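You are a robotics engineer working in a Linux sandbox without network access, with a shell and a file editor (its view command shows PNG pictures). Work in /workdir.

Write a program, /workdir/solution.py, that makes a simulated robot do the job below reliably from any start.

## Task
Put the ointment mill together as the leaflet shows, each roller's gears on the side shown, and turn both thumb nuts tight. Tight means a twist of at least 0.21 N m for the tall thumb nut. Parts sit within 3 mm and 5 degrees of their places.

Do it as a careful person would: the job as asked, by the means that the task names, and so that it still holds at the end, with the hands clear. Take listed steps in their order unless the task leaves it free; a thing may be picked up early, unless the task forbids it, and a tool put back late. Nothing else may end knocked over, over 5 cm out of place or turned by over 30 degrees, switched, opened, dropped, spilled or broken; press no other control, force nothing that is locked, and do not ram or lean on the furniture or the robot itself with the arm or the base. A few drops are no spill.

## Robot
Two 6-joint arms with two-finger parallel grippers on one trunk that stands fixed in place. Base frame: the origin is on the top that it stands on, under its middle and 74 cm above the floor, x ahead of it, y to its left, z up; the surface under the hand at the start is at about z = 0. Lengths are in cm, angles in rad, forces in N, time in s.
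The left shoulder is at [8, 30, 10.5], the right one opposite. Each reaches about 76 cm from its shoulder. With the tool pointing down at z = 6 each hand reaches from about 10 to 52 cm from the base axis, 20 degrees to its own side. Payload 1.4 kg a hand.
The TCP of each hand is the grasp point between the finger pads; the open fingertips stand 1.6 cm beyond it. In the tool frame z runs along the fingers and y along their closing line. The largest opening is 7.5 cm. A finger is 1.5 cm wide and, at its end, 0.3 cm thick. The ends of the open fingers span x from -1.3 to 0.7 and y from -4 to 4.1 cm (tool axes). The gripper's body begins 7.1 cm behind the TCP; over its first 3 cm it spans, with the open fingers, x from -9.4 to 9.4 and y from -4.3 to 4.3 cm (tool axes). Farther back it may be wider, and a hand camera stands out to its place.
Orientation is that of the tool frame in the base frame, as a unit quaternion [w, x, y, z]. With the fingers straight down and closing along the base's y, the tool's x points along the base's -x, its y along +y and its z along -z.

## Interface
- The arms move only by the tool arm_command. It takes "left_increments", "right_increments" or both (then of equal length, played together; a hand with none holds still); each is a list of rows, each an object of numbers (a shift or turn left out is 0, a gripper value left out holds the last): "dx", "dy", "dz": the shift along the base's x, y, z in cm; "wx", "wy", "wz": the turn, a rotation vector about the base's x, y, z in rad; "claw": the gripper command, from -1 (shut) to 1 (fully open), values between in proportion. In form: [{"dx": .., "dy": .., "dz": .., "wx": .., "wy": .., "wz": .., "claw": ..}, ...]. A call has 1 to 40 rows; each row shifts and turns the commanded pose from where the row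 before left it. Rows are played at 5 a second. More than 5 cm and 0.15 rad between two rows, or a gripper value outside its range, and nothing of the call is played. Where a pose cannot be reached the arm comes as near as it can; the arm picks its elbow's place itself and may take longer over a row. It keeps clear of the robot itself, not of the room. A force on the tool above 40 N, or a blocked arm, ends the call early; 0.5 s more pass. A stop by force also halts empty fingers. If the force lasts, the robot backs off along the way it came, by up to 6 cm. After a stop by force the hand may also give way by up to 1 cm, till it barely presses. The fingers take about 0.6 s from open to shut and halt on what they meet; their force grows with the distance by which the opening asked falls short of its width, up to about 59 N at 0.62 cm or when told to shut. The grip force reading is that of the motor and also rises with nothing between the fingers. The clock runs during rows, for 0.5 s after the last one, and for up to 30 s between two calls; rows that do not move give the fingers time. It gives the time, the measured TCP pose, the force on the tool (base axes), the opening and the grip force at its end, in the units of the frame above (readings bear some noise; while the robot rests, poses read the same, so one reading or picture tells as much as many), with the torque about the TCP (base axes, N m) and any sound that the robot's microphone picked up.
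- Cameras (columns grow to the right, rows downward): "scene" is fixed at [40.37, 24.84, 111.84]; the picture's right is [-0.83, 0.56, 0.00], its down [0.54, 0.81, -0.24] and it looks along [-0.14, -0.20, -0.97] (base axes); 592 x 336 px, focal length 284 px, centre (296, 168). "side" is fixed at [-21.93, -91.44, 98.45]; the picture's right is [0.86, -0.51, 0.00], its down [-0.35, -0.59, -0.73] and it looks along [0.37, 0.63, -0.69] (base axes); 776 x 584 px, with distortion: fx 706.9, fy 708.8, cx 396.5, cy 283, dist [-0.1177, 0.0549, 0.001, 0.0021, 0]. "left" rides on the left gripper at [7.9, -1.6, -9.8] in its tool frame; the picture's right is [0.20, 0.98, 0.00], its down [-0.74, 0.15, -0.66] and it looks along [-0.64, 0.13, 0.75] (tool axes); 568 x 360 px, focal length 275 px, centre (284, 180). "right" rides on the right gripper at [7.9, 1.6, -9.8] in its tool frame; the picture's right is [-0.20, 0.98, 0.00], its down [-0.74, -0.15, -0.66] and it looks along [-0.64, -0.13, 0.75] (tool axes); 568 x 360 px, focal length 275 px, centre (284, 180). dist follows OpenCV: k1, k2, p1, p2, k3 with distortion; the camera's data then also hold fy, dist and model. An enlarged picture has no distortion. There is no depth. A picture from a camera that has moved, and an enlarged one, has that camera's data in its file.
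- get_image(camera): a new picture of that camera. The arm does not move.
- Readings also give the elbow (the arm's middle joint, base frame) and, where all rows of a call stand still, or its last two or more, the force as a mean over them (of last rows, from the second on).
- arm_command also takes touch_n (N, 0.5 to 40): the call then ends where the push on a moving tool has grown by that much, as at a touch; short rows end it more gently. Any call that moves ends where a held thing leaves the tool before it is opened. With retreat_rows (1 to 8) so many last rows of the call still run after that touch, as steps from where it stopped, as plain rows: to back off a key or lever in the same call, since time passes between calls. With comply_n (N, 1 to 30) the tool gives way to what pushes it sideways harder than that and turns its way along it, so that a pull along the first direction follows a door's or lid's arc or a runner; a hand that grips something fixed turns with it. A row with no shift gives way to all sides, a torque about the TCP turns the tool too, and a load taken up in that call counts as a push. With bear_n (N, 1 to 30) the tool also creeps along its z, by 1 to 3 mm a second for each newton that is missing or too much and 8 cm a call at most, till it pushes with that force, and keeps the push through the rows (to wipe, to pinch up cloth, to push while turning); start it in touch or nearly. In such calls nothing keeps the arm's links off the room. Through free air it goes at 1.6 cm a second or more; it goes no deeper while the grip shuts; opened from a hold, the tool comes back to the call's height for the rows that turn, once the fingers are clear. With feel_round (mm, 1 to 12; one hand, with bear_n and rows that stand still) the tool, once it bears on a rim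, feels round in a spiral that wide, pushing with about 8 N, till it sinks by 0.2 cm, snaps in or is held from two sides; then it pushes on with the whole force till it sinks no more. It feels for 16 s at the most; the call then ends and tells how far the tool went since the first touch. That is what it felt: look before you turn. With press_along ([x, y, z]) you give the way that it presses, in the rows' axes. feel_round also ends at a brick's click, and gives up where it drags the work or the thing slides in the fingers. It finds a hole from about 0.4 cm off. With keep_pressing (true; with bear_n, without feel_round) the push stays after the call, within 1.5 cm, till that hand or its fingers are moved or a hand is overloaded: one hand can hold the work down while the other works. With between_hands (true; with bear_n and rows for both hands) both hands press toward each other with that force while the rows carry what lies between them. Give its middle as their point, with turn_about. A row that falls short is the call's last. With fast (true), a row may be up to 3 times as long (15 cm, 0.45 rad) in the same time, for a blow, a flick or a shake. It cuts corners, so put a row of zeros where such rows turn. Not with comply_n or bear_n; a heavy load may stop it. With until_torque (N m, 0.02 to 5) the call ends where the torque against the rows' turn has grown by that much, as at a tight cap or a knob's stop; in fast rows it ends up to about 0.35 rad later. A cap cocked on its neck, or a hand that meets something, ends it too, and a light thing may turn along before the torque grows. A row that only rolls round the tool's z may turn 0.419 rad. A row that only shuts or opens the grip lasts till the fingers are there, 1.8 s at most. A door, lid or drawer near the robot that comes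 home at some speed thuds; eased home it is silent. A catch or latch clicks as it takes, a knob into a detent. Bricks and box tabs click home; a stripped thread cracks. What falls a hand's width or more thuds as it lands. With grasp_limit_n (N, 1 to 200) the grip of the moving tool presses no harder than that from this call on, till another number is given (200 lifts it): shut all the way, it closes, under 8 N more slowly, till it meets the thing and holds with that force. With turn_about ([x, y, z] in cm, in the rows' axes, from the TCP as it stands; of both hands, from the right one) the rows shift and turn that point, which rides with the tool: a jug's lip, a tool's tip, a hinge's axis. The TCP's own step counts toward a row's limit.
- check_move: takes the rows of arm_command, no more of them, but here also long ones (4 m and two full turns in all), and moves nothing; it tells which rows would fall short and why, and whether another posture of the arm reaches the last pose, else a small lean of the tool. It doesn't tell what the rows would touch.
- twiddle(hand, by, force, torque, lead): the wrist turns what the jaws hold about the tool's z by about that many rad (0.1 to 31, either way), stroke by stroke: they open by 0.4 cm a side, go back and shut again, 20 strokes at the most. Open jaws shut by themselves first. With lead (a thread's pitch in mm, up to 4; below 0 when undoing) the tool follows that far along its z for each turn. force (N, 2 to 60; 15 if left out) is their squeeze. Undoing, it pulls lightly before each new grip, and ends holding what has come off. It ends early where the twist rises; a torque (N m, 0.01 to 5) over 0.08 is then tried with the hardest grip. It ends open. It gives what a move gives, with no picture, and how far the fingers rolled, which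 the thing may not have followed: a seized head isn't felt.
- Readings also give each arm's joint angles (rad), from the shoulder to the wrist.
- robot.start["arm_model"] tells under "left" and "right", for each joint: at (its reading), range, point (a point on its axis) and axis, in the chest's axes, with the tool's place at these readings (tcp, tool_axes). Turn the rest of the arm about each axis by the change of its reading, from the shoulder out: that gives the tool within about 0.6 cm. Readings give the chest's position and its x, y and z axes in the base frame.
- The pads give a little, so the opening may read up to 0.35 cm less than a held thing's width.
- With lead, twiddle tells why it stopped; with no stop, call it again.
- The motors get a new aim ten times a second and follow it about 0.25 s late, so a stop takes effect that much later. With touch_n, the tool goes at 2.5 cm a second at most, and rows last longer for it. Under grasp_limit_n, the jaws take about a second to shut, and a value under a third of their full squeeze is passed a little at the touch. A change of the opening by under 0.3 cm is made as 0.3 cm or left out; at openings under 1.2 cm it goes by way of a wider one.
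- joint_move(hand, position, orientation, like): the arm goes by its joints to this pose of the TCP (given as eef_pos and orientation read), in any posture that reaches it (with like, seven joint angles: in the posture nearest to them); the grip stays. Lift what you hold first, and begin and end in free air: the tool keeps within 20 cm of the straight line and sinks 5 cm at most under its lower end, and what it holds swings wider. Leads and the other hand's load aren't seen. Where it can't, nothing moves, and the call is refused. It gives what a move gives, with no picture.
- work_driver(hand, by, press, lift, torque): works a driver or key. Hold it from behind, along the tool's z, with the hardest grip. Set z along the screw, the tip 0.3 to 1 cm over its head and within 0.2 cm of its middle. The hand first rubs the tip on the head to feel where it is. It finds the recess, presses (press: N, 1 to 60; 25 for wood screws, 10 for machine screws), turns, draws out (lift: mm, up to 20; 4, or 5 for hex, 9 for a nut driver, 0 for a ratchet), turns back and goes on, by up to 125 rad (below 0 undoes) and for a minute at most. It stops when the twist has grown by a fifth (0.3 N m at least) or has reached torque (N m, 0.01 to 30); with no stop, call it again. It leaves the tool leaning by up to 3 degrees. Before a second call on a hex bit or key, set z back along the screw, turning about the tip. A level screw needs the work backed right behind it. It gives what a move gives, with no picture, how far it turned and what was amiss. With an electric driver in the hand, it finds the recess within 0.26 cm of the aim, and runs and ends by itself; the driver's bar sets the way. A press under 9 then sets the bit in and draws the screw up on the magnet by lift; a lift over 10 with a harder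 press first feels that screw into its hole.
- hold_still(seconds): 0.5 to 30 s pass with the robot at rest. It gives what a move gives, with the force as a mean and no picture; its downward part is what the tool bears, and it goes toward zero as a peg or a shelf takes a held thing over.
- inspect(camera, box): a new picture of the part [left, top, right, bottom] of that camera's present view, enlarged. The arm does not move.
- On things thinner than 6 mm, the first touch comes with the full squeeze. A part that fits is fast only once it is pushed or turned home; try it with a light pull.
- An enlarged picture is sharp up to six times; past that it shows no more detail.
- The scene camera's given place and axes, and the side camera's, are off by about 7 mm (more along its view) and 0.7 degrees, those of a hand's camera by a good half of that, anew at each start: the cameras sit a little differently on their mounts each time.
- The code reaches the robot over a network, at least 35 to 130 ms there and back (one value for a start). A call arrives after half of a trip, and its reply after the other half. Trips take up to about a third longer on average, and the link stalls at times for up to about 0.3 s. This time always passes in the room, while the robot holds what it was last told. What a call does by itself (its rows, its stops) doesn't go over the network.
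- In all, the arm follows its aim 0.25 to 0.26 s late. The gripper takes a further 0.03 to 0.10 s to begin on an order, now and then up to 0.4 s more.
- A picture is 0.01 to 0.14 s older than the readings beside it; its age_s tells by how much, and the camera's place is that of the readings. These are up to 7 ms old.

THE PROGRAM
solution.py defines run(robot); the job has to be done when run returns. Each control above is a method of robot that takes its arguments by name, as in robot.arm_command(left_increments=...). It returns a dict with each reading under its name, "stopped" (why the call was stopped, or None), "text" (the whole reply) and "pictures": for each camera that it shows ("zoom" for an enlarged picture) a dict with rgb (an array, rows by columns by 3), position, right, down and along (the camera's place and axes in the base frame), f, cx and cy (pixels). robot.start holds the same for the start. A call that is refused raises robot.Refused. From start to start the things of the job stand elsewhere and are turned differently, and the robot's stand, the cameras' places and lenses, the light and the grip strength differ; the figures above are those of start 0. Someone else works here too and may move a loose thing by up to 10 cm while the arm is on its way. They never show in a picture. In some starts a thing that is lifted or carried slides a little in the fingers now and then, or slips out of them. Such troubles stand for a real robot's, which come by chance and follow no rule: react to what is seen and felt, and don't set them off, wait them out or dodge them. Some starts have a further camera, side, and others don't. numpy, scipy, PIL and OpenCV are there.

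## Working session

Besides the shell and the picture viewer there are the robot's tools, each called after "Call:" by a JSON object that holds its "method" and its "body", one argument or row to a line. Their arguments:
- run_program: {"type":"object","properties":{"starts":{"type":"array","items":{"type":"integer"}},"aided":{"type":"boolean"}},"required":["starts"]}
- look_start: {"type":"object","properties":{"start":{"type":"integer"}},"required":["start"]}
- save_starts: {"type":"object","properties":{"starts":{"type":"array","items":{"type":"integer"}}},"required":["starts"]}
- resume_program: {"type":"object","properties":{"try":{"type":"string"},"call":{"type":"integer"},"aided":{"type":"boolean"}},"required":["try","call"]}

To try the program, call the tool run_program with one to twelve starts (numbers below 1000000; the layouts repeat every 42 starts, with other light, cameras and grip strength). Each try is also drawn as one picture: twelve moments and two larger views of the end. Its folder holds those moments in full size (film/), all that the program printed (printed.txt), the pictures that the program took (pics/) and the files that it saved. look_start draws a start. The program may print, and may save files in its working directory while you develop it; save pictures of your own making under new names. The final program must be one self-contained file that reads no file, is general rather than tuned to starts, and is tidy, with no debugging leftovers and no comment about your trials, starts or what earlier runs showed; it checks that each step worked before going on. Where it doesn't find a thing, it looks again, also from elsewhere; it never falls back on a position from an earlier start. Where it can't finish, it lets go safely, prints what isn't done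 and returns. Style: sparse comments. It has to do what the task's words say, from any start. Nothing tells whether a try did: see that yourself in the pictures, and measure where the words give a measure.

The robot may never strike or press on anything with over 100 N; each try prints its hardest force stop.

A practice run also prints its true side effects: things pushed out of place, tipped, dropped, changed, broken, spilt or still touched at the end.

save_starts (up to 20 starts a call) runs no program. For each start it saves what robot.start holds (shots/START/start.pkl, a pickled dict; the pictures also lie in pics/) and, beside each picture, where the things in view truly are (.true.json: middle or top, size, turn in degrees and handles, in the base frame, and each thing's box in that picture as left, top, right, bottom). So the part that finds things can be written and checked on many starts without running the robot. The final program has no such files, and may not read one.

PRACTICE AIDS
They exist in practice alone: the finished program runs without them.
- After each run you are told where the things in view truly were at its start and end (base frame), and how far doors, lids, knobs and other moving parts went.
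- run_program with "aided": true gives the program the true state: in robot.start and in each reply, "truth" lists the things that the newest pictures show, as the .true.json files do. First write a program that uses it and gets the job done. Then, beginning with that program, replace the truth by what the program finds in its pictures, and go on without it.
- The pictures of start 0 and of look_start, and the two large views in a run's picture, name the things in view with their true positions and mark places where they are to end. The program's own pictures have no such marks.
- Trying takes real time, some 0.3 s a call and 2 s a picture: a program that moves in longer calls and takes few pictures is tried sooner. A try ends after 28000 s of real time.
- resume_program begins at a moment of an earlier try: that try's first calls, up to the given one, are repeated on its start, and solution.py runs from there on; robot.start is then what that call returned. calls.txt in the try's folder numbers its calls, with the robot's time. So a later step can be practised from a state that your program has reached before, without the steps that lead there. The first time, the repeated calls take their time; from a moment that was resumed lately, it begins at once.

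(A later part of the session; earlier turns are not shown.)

```bash
cd /workdir && cat src/*.py | cmp - solution.py && echo same && wc -l solution.py && ls runs | tail -15 && ls runs/037_start321 && cat runs/037_start321/printed.txt && wc -l runs/037_start321/calls.txt
```

```text
same
1792 solution.py
034_start311
035_start302
036_start302
037_start312
037_start313
037_start314
037_start315
037_start316
037_start317
037_start318
037_start319
037_start320
037_start321
037_start322
037_start323
calls.txt
film
film.png
pics
printed.txt
solution.py
Gave up: no thumb nut is to be seen. Not done: thumb nut, chute.
1005 runs/037_start321/calls.txt
```

```bash
cd /workdir && for d in runs/037_start*; do echo "== $d: $(wc -l < $d/calls.txt) calls"; cat $d/printed.txt | head -10; grep -n -i -E "left the tool|thud|slid|slip" $d/calls.txt | cut -c1-220 | head -12; done
```

```text
== runs/037_start312: 1044 calls
The mill is put together and both thumb nuts are tight.
== runs/037_start313: 876 calls
The mill is put together and both thumb nuts are tight.
== runs/037_start314: 1074 calls
The mill is put together and both thumb nuts are tight.
== runs/037_start315: 1010 calls
The mill is put together and both thumb nuts are tight.
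== runs/037_start316: 901 calls
The mill is put together and both thumb nuts are tight.
== runs/037_start317: 824 calls
The mill is put together and both thumb nuts are tight.
== runs/037_start318: 971 calls
The mill is put together and both thumb nuts are tight.
== runs/037_start319: 916 calls
The mill is put together and both thumb nuts are tight.
== runs/037_start320: 938 calls
The mill is put together and both thumb nuts are tight.
== runs/037_start321: 1005 calls
Gave up: no thumb nut is to be seen. Not done: thumb nut, chute.
== runs/037_start322: 817 calls
The mill is put together and both thumb nuts are tight.
== runs/037_start323: 862 calls
The mill is put together and both thumb nuts are tight.
```

```bash
cd /workdir && head -5 runs/037_start321/calls.txt | cut -c1-300; echo ...; tail -150 runs/037_start321/calls.txt | cut -c1-200; ls runs/037_start321/pics | wc -l; ls runs/037_start321/pics | tail -60
```

```text
1 1.2 s joint_move
2 2.3 s joint_move
3 9.4 s arm_command
4 10.1 s joint_move
5 17.1 s arm_command
...
856 1648.4 s inspect
857 1648.5 s inspect
858 1648.6 s inspect
859 1648.6 s inspect
860 1656.2 s arm_command
861 1656.9 s joint_move
862 1661.3 s arm_command
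863 1662.0 s joint_move
864 1662.1 s inspect
865 1662.2 s inspect
866 1662.2 s inspect
867 1662.3 s inspect
868 1671.1 s arm_command
869 1671.9 s joint_move
870 1677.6 s arm_command
871 1678.4 s joint_move
872 1679.6 s inspect
873 1679.7 s inspect
874 1679.7 s inspect
875 1679.8 s inspect
876 1679.9 s inspect
877 1679.9 s inspect
878 1685.8 s arm_command
879 1686.5 s joint_move
880 1691.1 s arm_command
881 1691.8 s joint_move
882 1691.9 s inspect
883 1692.0 s inspect
884 1692.0 s inspect
885 1692.1 s inspect
886 1699.8 s arm_command
887 1700.5 s joint_move
888 1704.8 s arm_command
889 1705.6 s joint_move
890 1705.7 s inspect
891 1705.7 s inspect
892 1705.8 s inspect
893 1705.9 s inspect
894 1713.7 s arm_command
895 1714.4 s joint_move
896 1720.2 s arm_command
897 1720.9 s joint_move
898 1726.7 s arm_command
899 1727.5 s joint_move
900 1727.5 s inspect
901 1727.6 s inspect
902 1727.6 s inspect
903 1727.7 s inspect
904 1727.8 s inspect
905 1727.8 s inspect
906 1733.6 s arm_command
907 1734.4 s joint_move
908 1738.9 s arm_command
909 1739.7 s joint_move
910 1739.7 s inspect
911 1739.8 s inspect
912 1739.8 s inspect
913 1739.9 s inspect
914 1747.5 s arm_command
915 1748.2 s joint_move
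916 1752.6 s arm_command
917 1753.3 s joint_move
918 1753.4 s inspect
919 1753.5 s inspect
920 1753.5 s inspect
921 1753.6 s inspect
922 1762.2 s arm_command
923 1763.0 s joint_move
924 1769.8 s arm_command
925 1770.6 s joint_move
926 1770.6 s inspect
927 1770.7 s inspect
928 1770.8 s inspect
929 1770.8 s inspect
930 1770.9 s inspect
931 1771.0 s inspect
932 1777.0 s arm_command
933 1777.7 s joint_move
934 1782.3 s arm_command
935 1783.0 s joint_move
936 1783.1 s inspect
937 1783.1 s inspect
938 1783.2 s inspect
939 1783.3 s inspect
940 1790.8 s arm_command
941 1791.6 s joint_move
942 1795.9 s arm_command
943 1796.7 s joint_move
944 1796.7 s inspect
945 1796.8 s inspect
946 1796.9 s inspect
947 1796.9 s inspect
948 1803.9 s arm_command
949 1804.7 s joint_move
950 1813.2 s arm_command
951 1814.0 s joint_move
952 1814.0 s inspect
953 1814.1 s inspect
954 1814.2 s inspect
955 1814.2 s inspect
956 1814.3 s inspect
957 1814.4 s inspect
958 1820.2 s arm_command
959 1821.0 s joint_move
960 1825.6 s arm_command
961 1826.4 s joint_move
962 1826.4 s inspect
963 1826.5 s inspect
964 1826.5 s inspect
965 1826.6 s inspect
966 1834.4 s arm_command
967 1835.2 s joint_move
968 1839.5 s arm_command
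969 1840.3 s joint_move
970 1840.3 s inspect
971 1840.4 s inspect
972 1840.5 s inspect
973 1840.5 s inspect
974 1848.1 s arm_command
975 1848.8 s joint_move
976 1854.6 s arm_command
977 1855.3 s joint_move
978 1861.0 s arm_command
979 1861.8 s joint_move
980 1861.8 s inspect
981 1861.9 s inspect
982 1861.9 s inspect
983 1862.0 s inspect
984 1862.1 s inspect
985 1862.2 s inspect
986 1867.8 s arm_command
987 1868.5 s joint_move
988 1873.1 s arm_command
989 1873.8 s joint_move
990 1873.9 s inspect
991 1874.0 s inspect
992 1874.0 s inspect
993 1874.1 s inspect
994 1881.7 s arm_command
995 1882.5 s joint_move
996 1886.8 s arm_command
997 1887.6 s joint_move
998 1887.6 s inspect
999 1887.7 s inspect
1000 1887.8 s inspect
1001 1887.8 s inspect
1002 1894.8 s arm_command
1003 1895.5 s joint_move
1004 1904.0 s arm_command
1005 1904.7 s joint_move
640
943_zoom.json
943_zoom.png
944_zoom.json
944_zoom.png
945_zoom.json
945_zoom.png
950_zoom.json
950_zoom.png
951_zoom.json
951_zoom.png
952_zoom.json
952_zoom.png
953_zoom.json
953_zoom.png
960_zoom.json
960_zoom.png
961_zoom.json
961_zoom.png
962_zoom.json
962_zoom.png
963_zoom.json
963_zoom.png
964_zoom.json
964_zoom.png
965_zoom.json
965_zoom.png
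970_zoom.json
970_zoom.png
971_zoom.json
971_zoom.png
972_zoom.json
972_zoom.png
973_zoom.json
973_zoom.png
978_zoom.json
978_zoom.png
979_zoom.json
979_zoom.png
980_zoom.json
980_zoom.png
981_zoom.json
981_zoom.png
986_zoom.json
986_zoom.png
987_zoom.json
987_zoom.png
988_zoom.json
988_zoom.png
989_zoom.json
989_zoom.png
990_zoom.json
990_zoom.png
991_zoom.json
991_zoom.png
997_zoom.json
997_zoom.png
998_zoom.json
998_zoom.png
999_zoom.json
999_zoom.png
```

View /workdir/runs/037_start321/film.png

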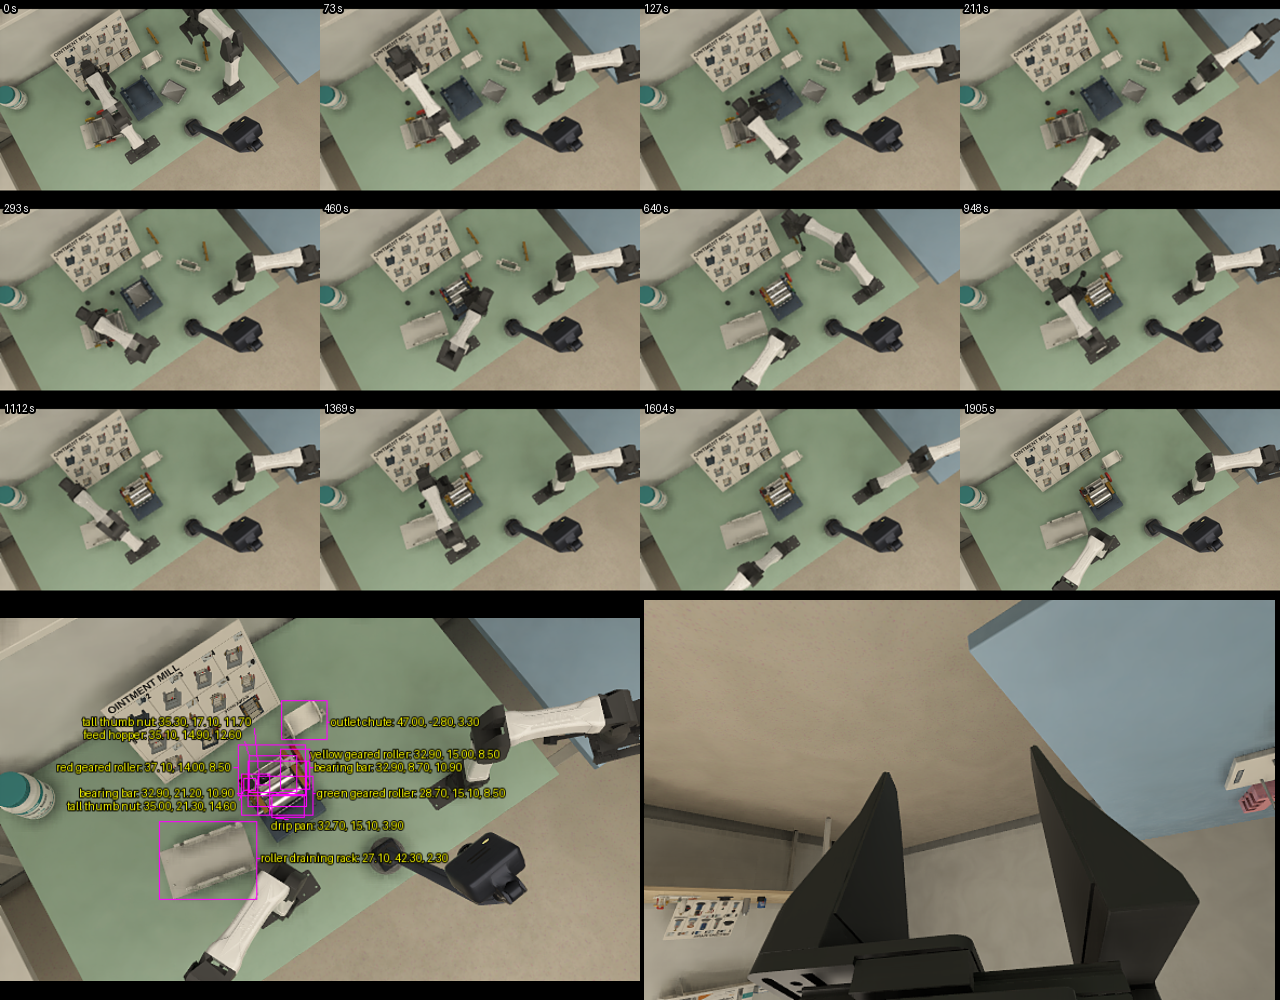

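```bash
cd /workdir && cat src/g_job.py
```

```text
# ---------------------------------------------------------------- the job

LIFT, CANTS = np.array([0, 0, 4.5]), np.array([0, 0.2, -0.2, 0.38, -0.38])
NUT_START, NUT_HOME, NUT_OPENING = 13.7, 13.1, 5.15
FREE_TWIST, FULL_TWIST = 0.19, 0.48  # N m as read, of which about 0.12 is the joints' friction


class Seat:
    """A part's place on the frame. It is brought to `approach` and lined up by its key points over the gate: the
    height at which it meets the frame, and the one under which it has surely gone in. Seen farther aside or higher
    than its leeway, it is not in its place."""

    def __init__(self, kind, T, approach, gate, keys, tolerance, leeway=(0.5, 0.38)):
        self.kind, self.T, self.approach, self.gate = kind, T, np.array(approach), gate
        self.keys, self.tolerance, self.leeway = np.array(keys), np.array(tolerance), leeway


SEATS = [
    Seat(PAN, shift(*POCKET), (-0.5, 0, 12.4), (8.5, 7.5), [(-6, 0, 0), (6, 0, 0)], (0.11, 0.17), leeway=(0.26, 0.7)),
    *(Seat(kind, shift(x, 0, AXLE) @ rz(-PI / 2), (0, 0, 8.3), (3.5, 2.6), [(-6.2, 0, 0), (6.2, 0, 0)], (0.15, 0.15))
      for kind, x in zip(ROLLERS, SLOTS)),
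    *(Seat(BAR, shift(SLOTS[1], STUD_Y * s, WALL_TOP - 2.4), (0, 0, 6), (2.8, 2.0), [(2.1, 0, 2.4), (-1, 0, 2.4)], (0.12, 0.12))
      for s in BOTH),
    Seat(HOPPER, shift(STUD_X, 0, 10.7), (0, 0, 4.5), (1.6, 1.1), [(0, STUD_Y * s, 2) for s in BOTH], (0.12, 0.12)),
    *(Seat(NUT, shift(STUD_X, STUD_Y * s, NUT_START), (0, 0, 3), (0.6, 0.3), [(0, 0, 0)], (0.1, 0.1)) for s in BOTH),
    Seat(CHUTE, shift(-6.95, 0, FLOOR), (-1, 0, 4), (1.5, 0.9), [(-0.4, 6.4 * s, 0) for s in BOTH], (0.13, 0.13)),
]


def withdrawn(tool, distance=5.0):
    """The tool drawn back and up, in the plane of the fingers."""
    way = unit((tool[..., 2, :3] - EZ) * (1, 0, 1))
    return tool @ shift(*np.moveaxis(way * distance, -1, 0))


def from_above(tools):
    return tools[..., 2, 2] < -0.6


def crowding(giver):
    """For each grip of the giver's load: how near it would bring the two hands."""
    P = apply(giver.hold @ giver.load.kind.grips, hand_model(-giver.side, 5.0)[0].skin)
    room = giver.hand[0].distance(P.reshape(-1, 3), 4).reshape(len(P), -1).min(1)
    return np.where(room > 1, 2 / room.clip(1, 4), np.inf)


def apart(poses, T):
    return norm((poses - T)[..., :2, 3], axis=-1)


def nearest(poses, T):
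    """Which of the poses is turned most like T."""
    return norm(gap(poses, T)[:, 3:], axis=1).argmin()


class Job(Bench):
    def __init__(self, robot):
        super().__init__(robot)
        self.tried, self.placed, self.handled = {}, {}, None

    # ------------------------------------------------------------ choosing hands and grips

    def strain(self, arm, tools, straight, reserve):
        """How awkward these tool poses are, with a straight lift from them; endless where out of reach."""
        q = arm.ik(np.array([tools, shift(z=straight) @ tools]))
        left = arm.reserve(q).min(0)
        across = np.maximum(-arm.side * q[0, ..., 0] - 0.9, 0) * (arm.side * tools[..., 1, 3] < 0)
        cost = 0.15 / (0.1 + abs(left)) + 0.3 * q[0, ..., 4] ** 2 + 2 * (1 + tools[..., 2, 2]) + across
        allowed = norm(q[0, ..., None, :] - arm.barred, axis=-1).min(-1, initial=1) > 0.3
        return np.where((left > reserve) & allowed, cost, np.inf)

    def grips(self, arm, thing, T, straight=1.0, reserve=0.03, cants=UPRIGHT):
        """For each grip of the thing at T: its least cost over the thing's symmetries and the fingers' cants,
        and the poses of the thing and of the tool that have it."""
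        kind = thing.kind
        poses, cants = np.tile(T @ kind.turns, (len(cants), 1, 1)), np.repeat(cants, len(kind.turns), axis=0)
        tools = poses[:, None] @ kind.grips @ about((0, 0, 1), cants[:, None])
        costs = self.strain(arm, tools, straight, reserve) + 0.1 * norm(kind.grips[:, :2, 3], axis=1)
        costs += 6 * norm(rotvec(cants), axis=1, keepdims=True)
        hand = hand_model(arm.side, kind.widths[1] + kind.slack)[0]
        costs[(lowest(kind.model, tools @ inv(kind.grips)) < -0.9) | (lowest(hand, tools) < 0)] = np.inf
        for i, column in enumerate(costs.T):
            for fit in np.array_split(np.argsort(column)[:np.isfinite(column).sum()], [1, 6]):
                if len(fit) and np.argmin(column) in fit:
                    there, opening = tools[fit, i], kind.width(kind.grips[i]) + kind.slack
                    q = arm.reach(np.array([there, withdrawn(there, 2), withdrawn(there), shift(*LIFT / 2) @ there]))
                    room = self.clearance(arm, q.reshape(-1, 6), opening, thing).reshape(4, -1).min(0)
                    column[fit] += np.where((room > 0) & (arm.reserve(q).min(0) > -0.01), 0.3 / (0.3 + abs(room)) - 1, np.inf)
        best = costs.argmin(0)
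        return costs.min(0) + 1, poses[best], tools[best, range(len(best))]

    def spots(self, thing, lays):
        """Poses on bare table at which the thing could be set down in one of these ways."""
        P = np.c_[rng.uniform((11, -55), (55, 55), (2500, 2)), np.zeros(2500)]
        size = norm((thing.model.hi - thing.model.lo)[:2]) / 2
        edge = cv2.distanceTransform(np.uint8(self.plan.table & self.plan.seen), cv2.DIST_L2, 3) * Plan.CELL
        P = P[self.plan.at(edge, self.plan.project(P)) > size]
        for model, T in [(t.model, t.T) for t in self.besides(thing)] + [(KEEP_OUT, np.eye(4))]:
            P = P[model.distance(apply(inv(T), P + 0.5 * EZ), 20) > size + 2.5]
        places = shift(*P[:500].T) @ rz(rng.uniform(-PI, PI, len(P[:500])))
        return np.vstack([places @ lay for lay in lays])

    def next_move(self, thing, seat):
        """The arm, its grip and what it does next: fit the thing, set it down to take it anew, or pass it on."""
        def both(*where, **options):
            return map(np.array, zip(*(self.grips(arm, thing, *where, **options) for arm in self.arms)))

        kind, held = thing.kind, any(arm.load for arm in self.arms)
        square = held or kind in ROLLERS or (kind is NUT and abs(thing.T[2, 2]) > 0.7)
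        take, sources, tools = both(thing.T, cants=UPRIGHT if square else (rz if kind is NUT else rx)(CANTS))
        if np.isinf(take).all() and not held:
            take, sources, tools = both(thing.T, cants=np.vstack(rx(CANTS)[:, None] @ rz(CANTS)))
        for i, arm in enumerate(self.arms):
            if arm.load:
                take[i], take[1 - i] = np.inf, take[1 - i] + crowding(arm)
        give, goals, _ = both(self.frame.T @ seat.T, seat.gate[0] + 0.8, 0.05)
        give[:, ~from_above(kind.grips)] = np.inf
        tried = self.tried.setdefault(seat, np.zeros(take.shape))
        take += 0.5 * tried + 0.3 * tried.sum(1, keepdims=True)
        costs, action = take + give, functools.partial(self.fit_in, seat)
        if kind is BAR and np.isinf(take[:, from_above(kind.grips)]).all():
            costs, action = take, functools.partial(self.hold_out, dict(zip(self.arms, give.clip(0, 4))))
        elif np.isinf(costs).all() and np.isfinite(take).any():
            spots, action = self.spots(thing, kind.lays), self.put_down
            there = np.stack([self.strain(arm, spots[:, None] @ kind.grips, 1, 0.14) for arm in self.arms], 1)
            far = 0.01 * apart(spots, thing.T) + 0.02 * apart(spots, self.frame.T) + 1 - spots[:, 2, 2]
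            rough = (take + there).min((1, 2)) + (there + give).min((1, 2)).clip(0, 50) + far
            for n in range(40):
                s = rough.argmin()
                rough[s] = np.inf
                rough += 4 * (spots[:, 2, :3] @ spots[s, 2, :3] > 0.99)  # other ways of lying get their turn
                here, poses, _ = both(spots[s], 1, 0.12)
                via = take + here + min((here + give).min(), 50) + far[s]
                if via.min() < costs.min():
                    costs, goals = via, poses
                if costs.min() < 50 and n > 2:
                    break
        if np.isinf(costs).all():
            raise Trouble(f"no hand can bring the {kind.name} from where it lies")
        best = np.unravel_index(costs.argmin(), costs.shape)
        arm, thing.T = self.arms[best[0]], sources[best]
        tried[best] += 1
        return arm, inv(thing.T) @ tools[best], functools.partial(action, arm, goals[best])

    # ------------------------------------------------------------ taking and setting down

    def widest(self, arm, thing, grip):
        """How far the fingers have room to open round the thing."""
        q = arm.reach(np.array([withdrawn(thing.T @ grip, distance) for distance in (0, 2, 5)]))
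        openings = np.linspace(min(thing.kind.width(grip) + 3.6, FULL_OPENING), thing.kind.width(grip) + thing.kind.slack, 3)
        return next((opening for opening in openings if self.clearance(arm, q, opening, thing).min() > 0.2), openings[-1])

    def pick(self, arm, thing, grip, reach):
        kind = thing.kind
        self.travel(arm, arm.reach(withdrawn(thing.T @ grip)))
        arm.claw(self.widest(arm, thing, grip))
        if not self.locate(arm, thing, reach):
            return False
        arm.line(withdrawn(thing.T @ grip, 3))
        if not self.locate(arm, thing, 1.5):
            return False
        arm.line(withdrawn(thing.T @ grip, 0.15))
        self.locate(arm, thing, 0.7)
        arm.trim(thing.T @ grip, [(0, 0, TIP)], (0.18, 0.18, 0.13))
        arm.claw(0)
        if not arm.holds(kind, grip):
            arm.claw(kind.width(grip) + kind.slack)
            arm.line(withdrawn(arm.tool))
            raise Trouble(f"the fingers missed the {kind.name}")
        square = min(kind.grips, key=lambda option: norm(option - grip))
        self.forget(thing)
        self.handled = thing
        arm.load, arm.hold = thing, inv(square @ nudge(gap(thing.T @ square, arm.tool) * (1, 0, 1, 0, 1, 0)))
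        if self.other(arm).load:
            self.let_go(self.other(arm))
        self.lift(arm)
        if not self.inspect_load(arm, self.look(arm)):
            raise Trouble(f"the {kind.name} sits wrongly in the fingers")
        return True

    def lift(self, arm):
        """Raises the load straight up, off the table or out of the frame."""
        corners = apply(inv(self.frame.T) @ arm.tool @ arm.hold, arm.load.model.corners)
        inside = abs(corners.mean(0)[:2] - (SLOTS[1], 0)).max() < 7
        rise = max(LIFT[2], inside * (WALL_TOP + 1.5 - corners[:, 2].min()))
        if corners[:, 2].min() < STUD_TOP + 1:
            arm.line(shift(z=rise) @ arm.tool)

    def let_go(self, arm):
        thing = arm.load
        thing.T, arm.load = arm.tool @ arm.hold, None
        arm.claw(thing.kind.width(inv(arm.hold)) + thing.kind.slack)
        arm.line(withdrawn(arm.tool))

    def need_room(self, arm, T):
        q = arm.reach(T @ inv(arm.hold))
        if self.clearance(arm, q[None])[0] < -0.4 or norm(gap(arm.fk(q) @ arm.hold, T)[3:]) > 0.1:
            raise Trouble(f"the {arm.load.kind.name} has slid too far in the fingers")

    def put_down(self, arm, T):
        thing = arm.load
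        self.travel(arm, arm.reach(shift(*LIFT) @ T @ inv(arm.hold)))
        self.inspect_load(arm, self.look(arm))
        self.need_room(arm, T)
        arm.line(shift(z=-0.3) @ T @ inv(arm.hold), 0.6)
        self.let_go(arm)
        thing.T = T
        self.locate(arm, thing, 1.5)

    def hold_out(self, onward, arm, _):
        """Holds the load where the other hand can take it by its top, with a grip whose onward cost is low."""
        thing, taker, angles = arm.load, self.other(arm), rng.uniform(-PI, PI, (3, 20000))
        poses = shift(*rng.uniform((22, -12, 24), (42, 12, 32), (20000, 3)).T) @ rz(angles[0]) @ ry(angles[1]) @ rz(angles[2])
        poses = poses[(self.strain(arm, poses @ inv(arm.hold), 3, 0.15) < 4) & (arm.side * poses[:, 1, 2] < 0)][:1000]
        poses = poses[self.clearance(arm, arm.reach(poses @ inv(arm.hold)), coarse=True) > 2]
        tops = from_above(thing.kind.grips)
        costs = self.strain(taker, poses[:, None] @ thing.kind.grips[tops], 4, 0.2) + (crowding(arm) + onward[taker])[tops]
        costs = np.sort(costs)[:, :2].mean(1) + self.strain(arm, poses @ inv(arm.hold), 3, 0.15)
        self.travel(arm, arm.reach(poses[costs.argmin()] @ inv(arm.hold)))
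        self.inspect_load(arm, self.look(arm))
        thing.T = arm.tool @ arm.hold

    # ------------------------------------------------------------ fitting

    def sight(self, arm):
        view = self.look(arm)
        self.anchor(arm, view)
        self.inspect_load(arm, view)

    def line_up(self, arm, seat, T):
        """Brings the load over the pose T, so that the shoulder alone lowers it there and a little farther."""
        for _ in range(4):
            goal, keys = T @ inv(arm.hold), apply(arm.hold, seat.keys)
            hover = arm.fk(arm.reach(shift(z=-0.3) @ goal) - arm.lowering(0.9))
            if norm(apply(arm.tool, keys) - apply(hover, keys), axis=1).max() > 0.9:
                arm.line(shift(z=0.2) @ hover)
            elif not arm.trim(hover, keys, (0.4, 0.4, 0.3)) + arm.trim(goal, keys, (*seat.tolerance, 0.2), coast=True):
                return
            self.sight(arm)

    def offsets(self, arm, seat, T):
        return apply(arm.tool @ arm.hold - T, seat.keys)

    def height(self, arm, seat, T):
        return self.offsets(arm, seat, T)[:, 2].max()

    def work_down(self, arm, seat, T, level, patient=False):
        """Jiggles the load toward T while it sinks, and tells whether it got under the level."""
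        drift = np.zeros(6)
        for size, press in ((0.7, 0.022), (1.1, 0.024), (1.1, 0.03), (1.1, 0.035), (1.1, 0.035)):
            if self.height(arm, seat, T) < level:
                break
            before = arm.tool[2, 3]
            step = arm.steer(shift(z=self.height(arm, seat, T)) @ T @ inv(arm.hold), apply(arm.hold, seat.keys))
            drift += 0.7 * step * (size > 1)
            arm.jiggle(step + drift, press, size)
            self.sight(arm)
            if size > 1 and arm.tool[2, 3] > before - 0.1 and not patient:
                break
        return self.height(arm, seat, T) < level

    def enter(self, arm, seat, T):
        """Gets the load through the gate, trying anew a little to the side where it stays caught."""
        top, through = seat.gate
        level = through
        for attempt in range(8):
            self.need_room(arm, T)
            aside = shift(*0.9 * np.sqrt(attempt) * seat.tolerance * (np.cos(2.4 * attempt), np.sin(2.4 * attempt))) @ T
            self.line_up(arm, seat, shift(z=top) @ aside)
            arm.dip(self.height(arm, seat, T) - top + 0.7)
            self.sight(arm)
            level = np.clip(self.height(arm, seat, T) - top + through - 0.15, level, through + 0.2)
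            if through < self.height(arm, seat, T) < top - 0.25:
                arm.dip(self.height(arm, seat, T) - through + 0.5)
                self.sight(arm)
            if self.work_down(arm, seat, aside, level) and norm(self.offsets(arm, seat, T).mean(0)[:2]) < 0.75:
                return
            arm.dip(self.height(arm, seat, T) - top - 0.7)
            self.sight(arm)
        raise Trouble(f"the {seat.kind.name} does not go in")

    def centre(self, arm, seat, T):
        """Sets a load that has play in its seat down in the middle of it."""
        for attempt in range(5):
            if attempt:
                arm.dip(self.height(arm, seat, T) - 0.8)
                self.sight(arm)
            self.line_up(arm, seat, shift(z=0.1) @ T)
            arm.dip(self.height(arm, seat, T))
            self.sight(arm)
            off = self.offsets(arm, seat, T).mean(0)
            if norm(off[:2].clip(-0.25, 0.25) * (1.5, 0.6)) < 0.2 and off[2] < 0.25:
                break

    def fit_in(self, seat, arm, T):
        thing, entry = arm.load, shift(-0.5 * (seat.kind is PAN)) @ T
        self.travel(arm, arm.reach(shift(*seat.approach) @ T @ inv(arm.hold)))
        self.sight(arm)
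        self.enter(arm, seat, entry)
        arm.line(shift(z=seat.kind is PAN) @ entry @ inv(arm.hold), 0.5)
        self.sight(arm)
        if seat.kind is PAN:
            self.centre(arm, seat, T)
        elif seat.kind is NUT:
            self.work_down(arm, seat, T, 0.1)
        else:
            self.work_down(arm, seat, T, 0.3, patient=True)
        self.let_go(arm)
        self.check(arm, thing, seat, T)

    def check(self, arm, thing, seat, T):
        """Sees whether the part sits in its place, and in doubt looks again from elsewhere."""
        sightings = []
        for view in itertools.chain([self.look(arm)], self.overviews(arm, apply(T, thing.model.middle), 19, 28)):
            self.anchor(arm, view)
            found = view.best_fit(thing.model, T, [0.3] * 3 + [0.05] * 3, self.covers(arm, thing), [T, thing.T])
            if found.share > 0.57 and found.count > 25:
                sightings.append(found)
                poses, _, counts = map(np.array, zip(*sightings))
                off = np.average(apply(poses - T, seat.keys), 0, counts ** 2)
                spare = seat.leeway[0] - norm(off.mean(0)[:2])
                thing.fitted = spare > 0 and -0.6 < off[:, 2].max() < seat.leeway[1]
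                if (thing.fitted and spare > 1.5 / np.sqrt(counts.sum())) or len(sightings) == 3:
                    break
        if not sightings:
            raise Trouble(f"the {thing.kind.name} is not in its place")
        thing.T = np.array(T if thing.fitted else sightings[-1].T)
        self.known.append(thing)

    def bring(self, seat):
        for _ in range(8):
            loose = [t for t in self.things if t.kind is seat.kind and not t.fitted]
            if not loose:
                raise Trouble(f"no {seat.kind.name} is to be seen")
            thing = self.handled if self.handled in loose else loose[0]
            arm, grip, carry_on = self.next_move(thing, seat)
            if self.pick(arm, thing, grip, 3 if self.tried[seat].sum() < 3 else 4.5):
                carry_on()
            if thing.fitted:
                return thing
        raise Trouble(f"the {seat.kind.name} does not stay in its place")

    # ------------------------------------------------------------ screwing

    def stroke(self, arm, nut, grip):
        """The longest run of poses of the nut, turning clockwise, that the arm can follow with this grip."""
        poses = nut.T @ rz(-ALL_ROUND)
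        q = arm.ik(np.array([poses, shift(z=1) @ poses]) @ grip)
        fine = (arm.reserve(q).min(0) > 0.03) & (self.clearance(arm, q[1], NUT_OPENING, nut) > 0.2)
        runs = [list(run) for good, run in itertools.groupby(np.tile(range(len(fine)), 2), fine.__getitem__) if good]
        return poses[max(runs, key=len, default=[])]

    def regrip(self, arm, nut, grip, turns):
        """Goes back over the nut to where a stroke begins, and takes hold of it."""
        back = turns[nearest(turns @ grip, arm.tool)::-1]
        arm.follow(arm.reach(np.array([*shift(z=1) @ back, shift(z=0.2) @ turns[0]]) @ grip))
        view, covers = self.look(arm), self.covers(arm, nut)
        found = view.best_fit(NUT.model, nut.T, [0.25] * 3 + [0.01] * 3, covers, [nut.T])
        if found.share > 0.45:
            off = (found.T - nut.T)[:3, 3]
            arm.correction = shift(*-0.4 * off[:2]) @ arm.correction
            turns[:, 2, 3] = nut.T[2, 3] = np.clip(nut.T[2, 3] + 0.6 * off[2], NUT_HOME + 0.1, NUT_START)
        arm.trim(turns[0] @ grip, [(0, 0, TIP)], (0.2, 0.2, 0.15))
        arm.claw(0)
        if not arm.holds(NUT, grip):
            if view.painted(NUT, nut.T, covers) < 0.5:
                nut.fitted = False
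                self.forget(nut)
            raise Trouble("the fingers missed the thumb nut")

    def withstands(self, arm, nut):
        """Turns on in small steps while the nut resists, and tells whether it took the full twist."""
        for q in arm.reach(about(nut.T[:3, 3], rz(-np.arange(0.09, 0.7, 0.04))) @ arm.tool):
            arm.play([q - arm.offset + arm.sag(q)] * 2)
            if not FREE_TWIST < arm.moment[2] < FULL_TWIST:
                break
        return arm.moment[2] >= FULL_TWIST

    def tighten(self, nut):
        """Runs the nut down with a grip that slips before the thread is strained, till it withstands two grips in a row."""
        grip = NUT.grips[nearest(NUT.grips, ry(PI - 0.52))]
        turns, arm = max(((self.stroke(arm, nut, grip), arm) for arm in self.arms), key=lambda pair: len(pair[0]))
        self.travel(arm, arm.reach(withdrawn(turns[len(turns) // 2] @ grip)))
        arm.claw(NUT_OPENING)
        self.anchor(arm, self.look(arm))
        arm.line(shift(z=1) @ turns[len(turns) // 2] @ grip)
        held = 0
        for _ in range(36):
            self.regrip(arm, nut, grip, turns[held * len(turns) // 3:])
            held = held + 1 if self.withstands(arm, nut) else 0
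            ahead = ALL_ROUND[1:len(turns) - nearest(turns @ grip, arm.tool)]
            if len(ahead) and arm.moment[2] <= FREE_TWIST:
                with contextlib.suppress(Trouble):  # the fingers may slide off a nut that has come home
                    pressed = shift(z=-0.3 * np.minimum(ahead, 1)) @ about(nut.T[:3, 3], rz(-ahead))
                    arm.follow(arm.reach(pressed @ arm.tool), grasp_limit_n=30)
            if arm.moment[2] > FREE_TWIST:
                arm.play([arm.read])
            arm.claw(NUT_OPENING)
            if held == 2:
                break
        arm.line(withdrawn(arm.tool))
        if held < 2 or nut.T[2, 3] > NUT_HOME + 0.5:
            raise Trouble("the thumb nut does not screw down tight")

    # ------------------------------------------------------------ the whole

    def free_hand(self, arm):
        """Sets down whatever the hand holds, level if it can and else as it hangs, and draws the hand back."""
        if arm.loaded:
            self.lift(arm)
            grip, hanging = inv(arm.hold), pose((arm.tool @ arm.hold)[:3, :3])
            for lays in (arm.load.kind.lays, [shift(z=-lowest(arm.load.model, hanging)) @ hanging]):
                spots = self.spots(arm.load, lays)
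                costs = self.strain(arm, spots @ grip, LIFT[2], 0.05) + 0.03 * apart(spots, self.frame.T)
                costs[lowest(arm.hand[0], spots @ grip) < -0.3] = np.inf
                if np.isfinite(costs).any():
                    break
            spots = spots[np.argsort(costs - spots[:, 2, 2])[:min(60, np.isfinite(costs).sum())]]
            room = np.min([self.clearance(arm, arm.reach(withdrawn(spots @ grip, back))) for back in (0, 5)], axis=0)
            return self.put_down(arm, spots[np.argmax(room > min(0.4, room.max() - 0.05))])
        if arm.load:
            arm.load.T, arm.load = arm.tool @ arm.hold, None
        if arm.tool[2, 3] < 22:
            arm.claw(arm.opening + 1.5)
            arm.line(withdrawn(arm.tool, 3))

    def prepare(self):
        for arm in self.arms:
            arm.jump(np.r_[arm.q[0], STANCES[0, 1:]])
        self.survey(thorough=True)
        if not self.frame:
            raise Trouble("the frame is not to be seen")
        self.calibrate()

    def install(self, seat):
        if seat not in self.placed or not self.placed[seat].fitted:
            self.placed[seat] = self.bring(seat)
        if seat.kind is NUT:
            self.tighten(self.placed[seat])

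    def regroup(self, thorough):
        """Clears the hands and finds out anew where everything is."""
        for arm in self.arms:
            self.free_hand(arm)
        missing, lost = self.survey(thorough), self.handled
        if lost and lost not in self.known and (thorough or lost.kind in missing):
            self.hunt(lost)

    def persist(self, step, *arguments):
        for attempt in itertools.count():
            try:
                if attempt:
                    self.regroup(thorough=attempt > 1)
                return step(*arguments)
            except Exception:
                if attempt == 9:
                    raise


def run(robot):
    job, open_seats = Job(robot), list(SEATS)
    try:
        job.persist(job.prepare)
        while open_seats:
            job.persist(job.install, open_seats[0])
            del open_seats[0]
        print("The mill is put together and both thumb nuts are tight.")
    except Exception as trouble:
        print(f"Gave up: {trouble}. Not done: {', '.join(seat.kind.name for seat in open_seats)}.")
    for step, arm in itertools.product((job.free_hand, job.stand), job.arms):
            step(arm)
```

```bash
cd /workdir && awk '$2>1250 && $2<1520' runs/037_start321/calls.txt | awk '{printf "%s:%s:%s ", $1,$2,substr($4,1,3)}'; echo; cat dev/mont.py; ls runs/037_start321/film
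```

```text
624:1251.4:arm 625:1252.4:arm 626:1257.3:arm 627:1258.5:arm 628:1263.8:arm 629:1264.9:hol 630:1264.9:get 631:1266.2:arm 632:1267.5:arm 633:1268.5:arm 634:1273.4:arm 635:1274.6:arm 636:1279.9:arm 637:1281.0:hol 638:1281.0:get 639:1282.3:arm 640:1283.5:arm 641:1284.4:arm 642:1289.4:arm 643:1290.5:arm 644:1295.9:arm 645:1296.9:hol 646:1297.0:get 647:1298.3:arm 648:1299.4:arm 649:1300.4:arm 650:1305.3:arm 651:1306.6:arm 652:1311.9:arm 653:1313.0:hol 654:1313.0:get 655:1314.3:arm 656:1315.4:arm 657:1316.4:arm 658:1321.3:arm 659:1322.5:arm 660:1327.8:arm 661:1328.9:hol 662:1328.9:get 663:1330.2:arm 664:1331.3:arm 665:1332.3:arm 666:1337.2:arm 667:1338.4:arm 668:1343.7:arm 669:1344.8:hol 670:1344.8:get 671:1346.2:arm 672:1347.3:arm 673:1348.3:arm 674:1353.2:arm 675:1354.4:arm 676:1359.7:arm 677:1360.8:hol 678:1360.8:get 679:1362.1:arm 680:1363.2:arm 681:1364.3:arm 682:1369.3:arm 683:1370.4:arm 684:1375.8:arm 685:1376.8:hol 686:1376.9:get 687:1378.2:arm 688:1379.5:arm 689:1380.5:arm 690:1385.4:arm 691:1386.6:arm 692:1391.9:arm 693:1393.0:hol 694:1393.0:get 695:1394.3:arm 696:1395.4:arm 697:1396.4:arm 698:1401.3:arm 699:1402.5:arm 700:1407.8:arm 701:1408.9:hol 702:1408.9:get 703:1410.2:arm 704:1411.3:arm 705:1412.2:arm 706:1417.5:arm 707:1418.3:joi 708:1419.6:arm 709:1425.0:arm 710:1426.0:hol 711:1426.1:get 712:1427.3:arm 713:1428.4:arm 714:1429.6:arm 715:1430.5:arm 716:1431.5:arm 717:1432.4:arm 718:1433.4:arm 719:1434.3:arm 720:1435.4:arm 721:1438.4:arm 722:1439.2:joi 723:1440.5:arm 724:1443.7:arm 725:1444.7:hol 726:1444.8:get 727:1446.0:arm 728:1447.3:arm 729:1448.3:arm 730:1449.2:arm 731:1450.2:arm 732:1451.1:arm 733:1452.0:arm 734:1453.0:arm 735:1453.9:arm 736:1459.3:arm 737:1460.1:joi 738:1461.4:arm 739:1466.8:arm 740:1467.8:hol 741:1467.8:get 742:1469.1:arm 743:1470.2:arm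 744:1471.2:arm 745:1471.9:arm 746:1473.1:arm 747:1475.6:arm 748:1476.7:hol 749:1476.7:get 750:1477.9:arm 751:1479.1:arm 752:1480.0:arm 753:1481.0:arm 754:1481.9:arm 755:1482.8:arm 756:1483.8:arm 757:1484.7:arm 758:1485.7:arm 759:1486.4:arm 760:1487.6:arm 761:1490.1:arm 762:1491.3:arm 763:1493.2:arm 764:1501.0:arm 765:1501.8:joi 766:1501.8:ins 767:1501.9:ins 768:1502.0:ins 769:1502.0:ins 770:1502.1:ins 771:1502.2:ins 772:1508.0:arm 773:1508.8:joi 774:1513.3:arm 775:1514.1:joi 776:1514.2:ins 777:1514.2:ins 778:1514.3:ins 779:1514.4:ins 
import sys,cv2,numpy as np
def mont(ims,cols,out='/workdir/dev/m.png',scale=1.0):
    H=max(i.shape[0] for i in ims);W=max(i.shape[1] for i in ims)
    rows=-(-len(ims)//cols); M=np.zeros((rows*H,cols*W,3),np.uint8)
    for k,i in enumerate(ims): M[k//cols*H:k//cols*H+i.shape[0],k%cols*W:k%cols*W+i.shape[1]]=i
    if scale!=1: M=cv2.resize(M,None,fx=scale,fy=scale,interpolation=cv2.INTER_AREA if scale<1 else cv2.INTER_CUBIC)
    cv2.imwrite(out,M)
if __name__=='__main__':
    cols=int(sys.argv[1]); sc=float(sys.argv[2]); flip=sys.argv[3]=='1'
    ims=[]
    for f in sys.argv[4:]:
        i=cv2.imread(f)
        if flip: i=i[::-1,::-1].copy()
        cv2.putText(i,f.split('/')[-1][:-4],(3,14),0,.5,(0,255,255),1); ims.append(i)
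    mont(ims,cols,scale=sc)
00_0s.png
01_73s.png
02_127s.png
03_211s.png
04_293s.png
05_460s.png
06_640s.png
07_948s.png
08_1112s.png
09_1369s.png
10_1604s.png
11_1905s.png
```

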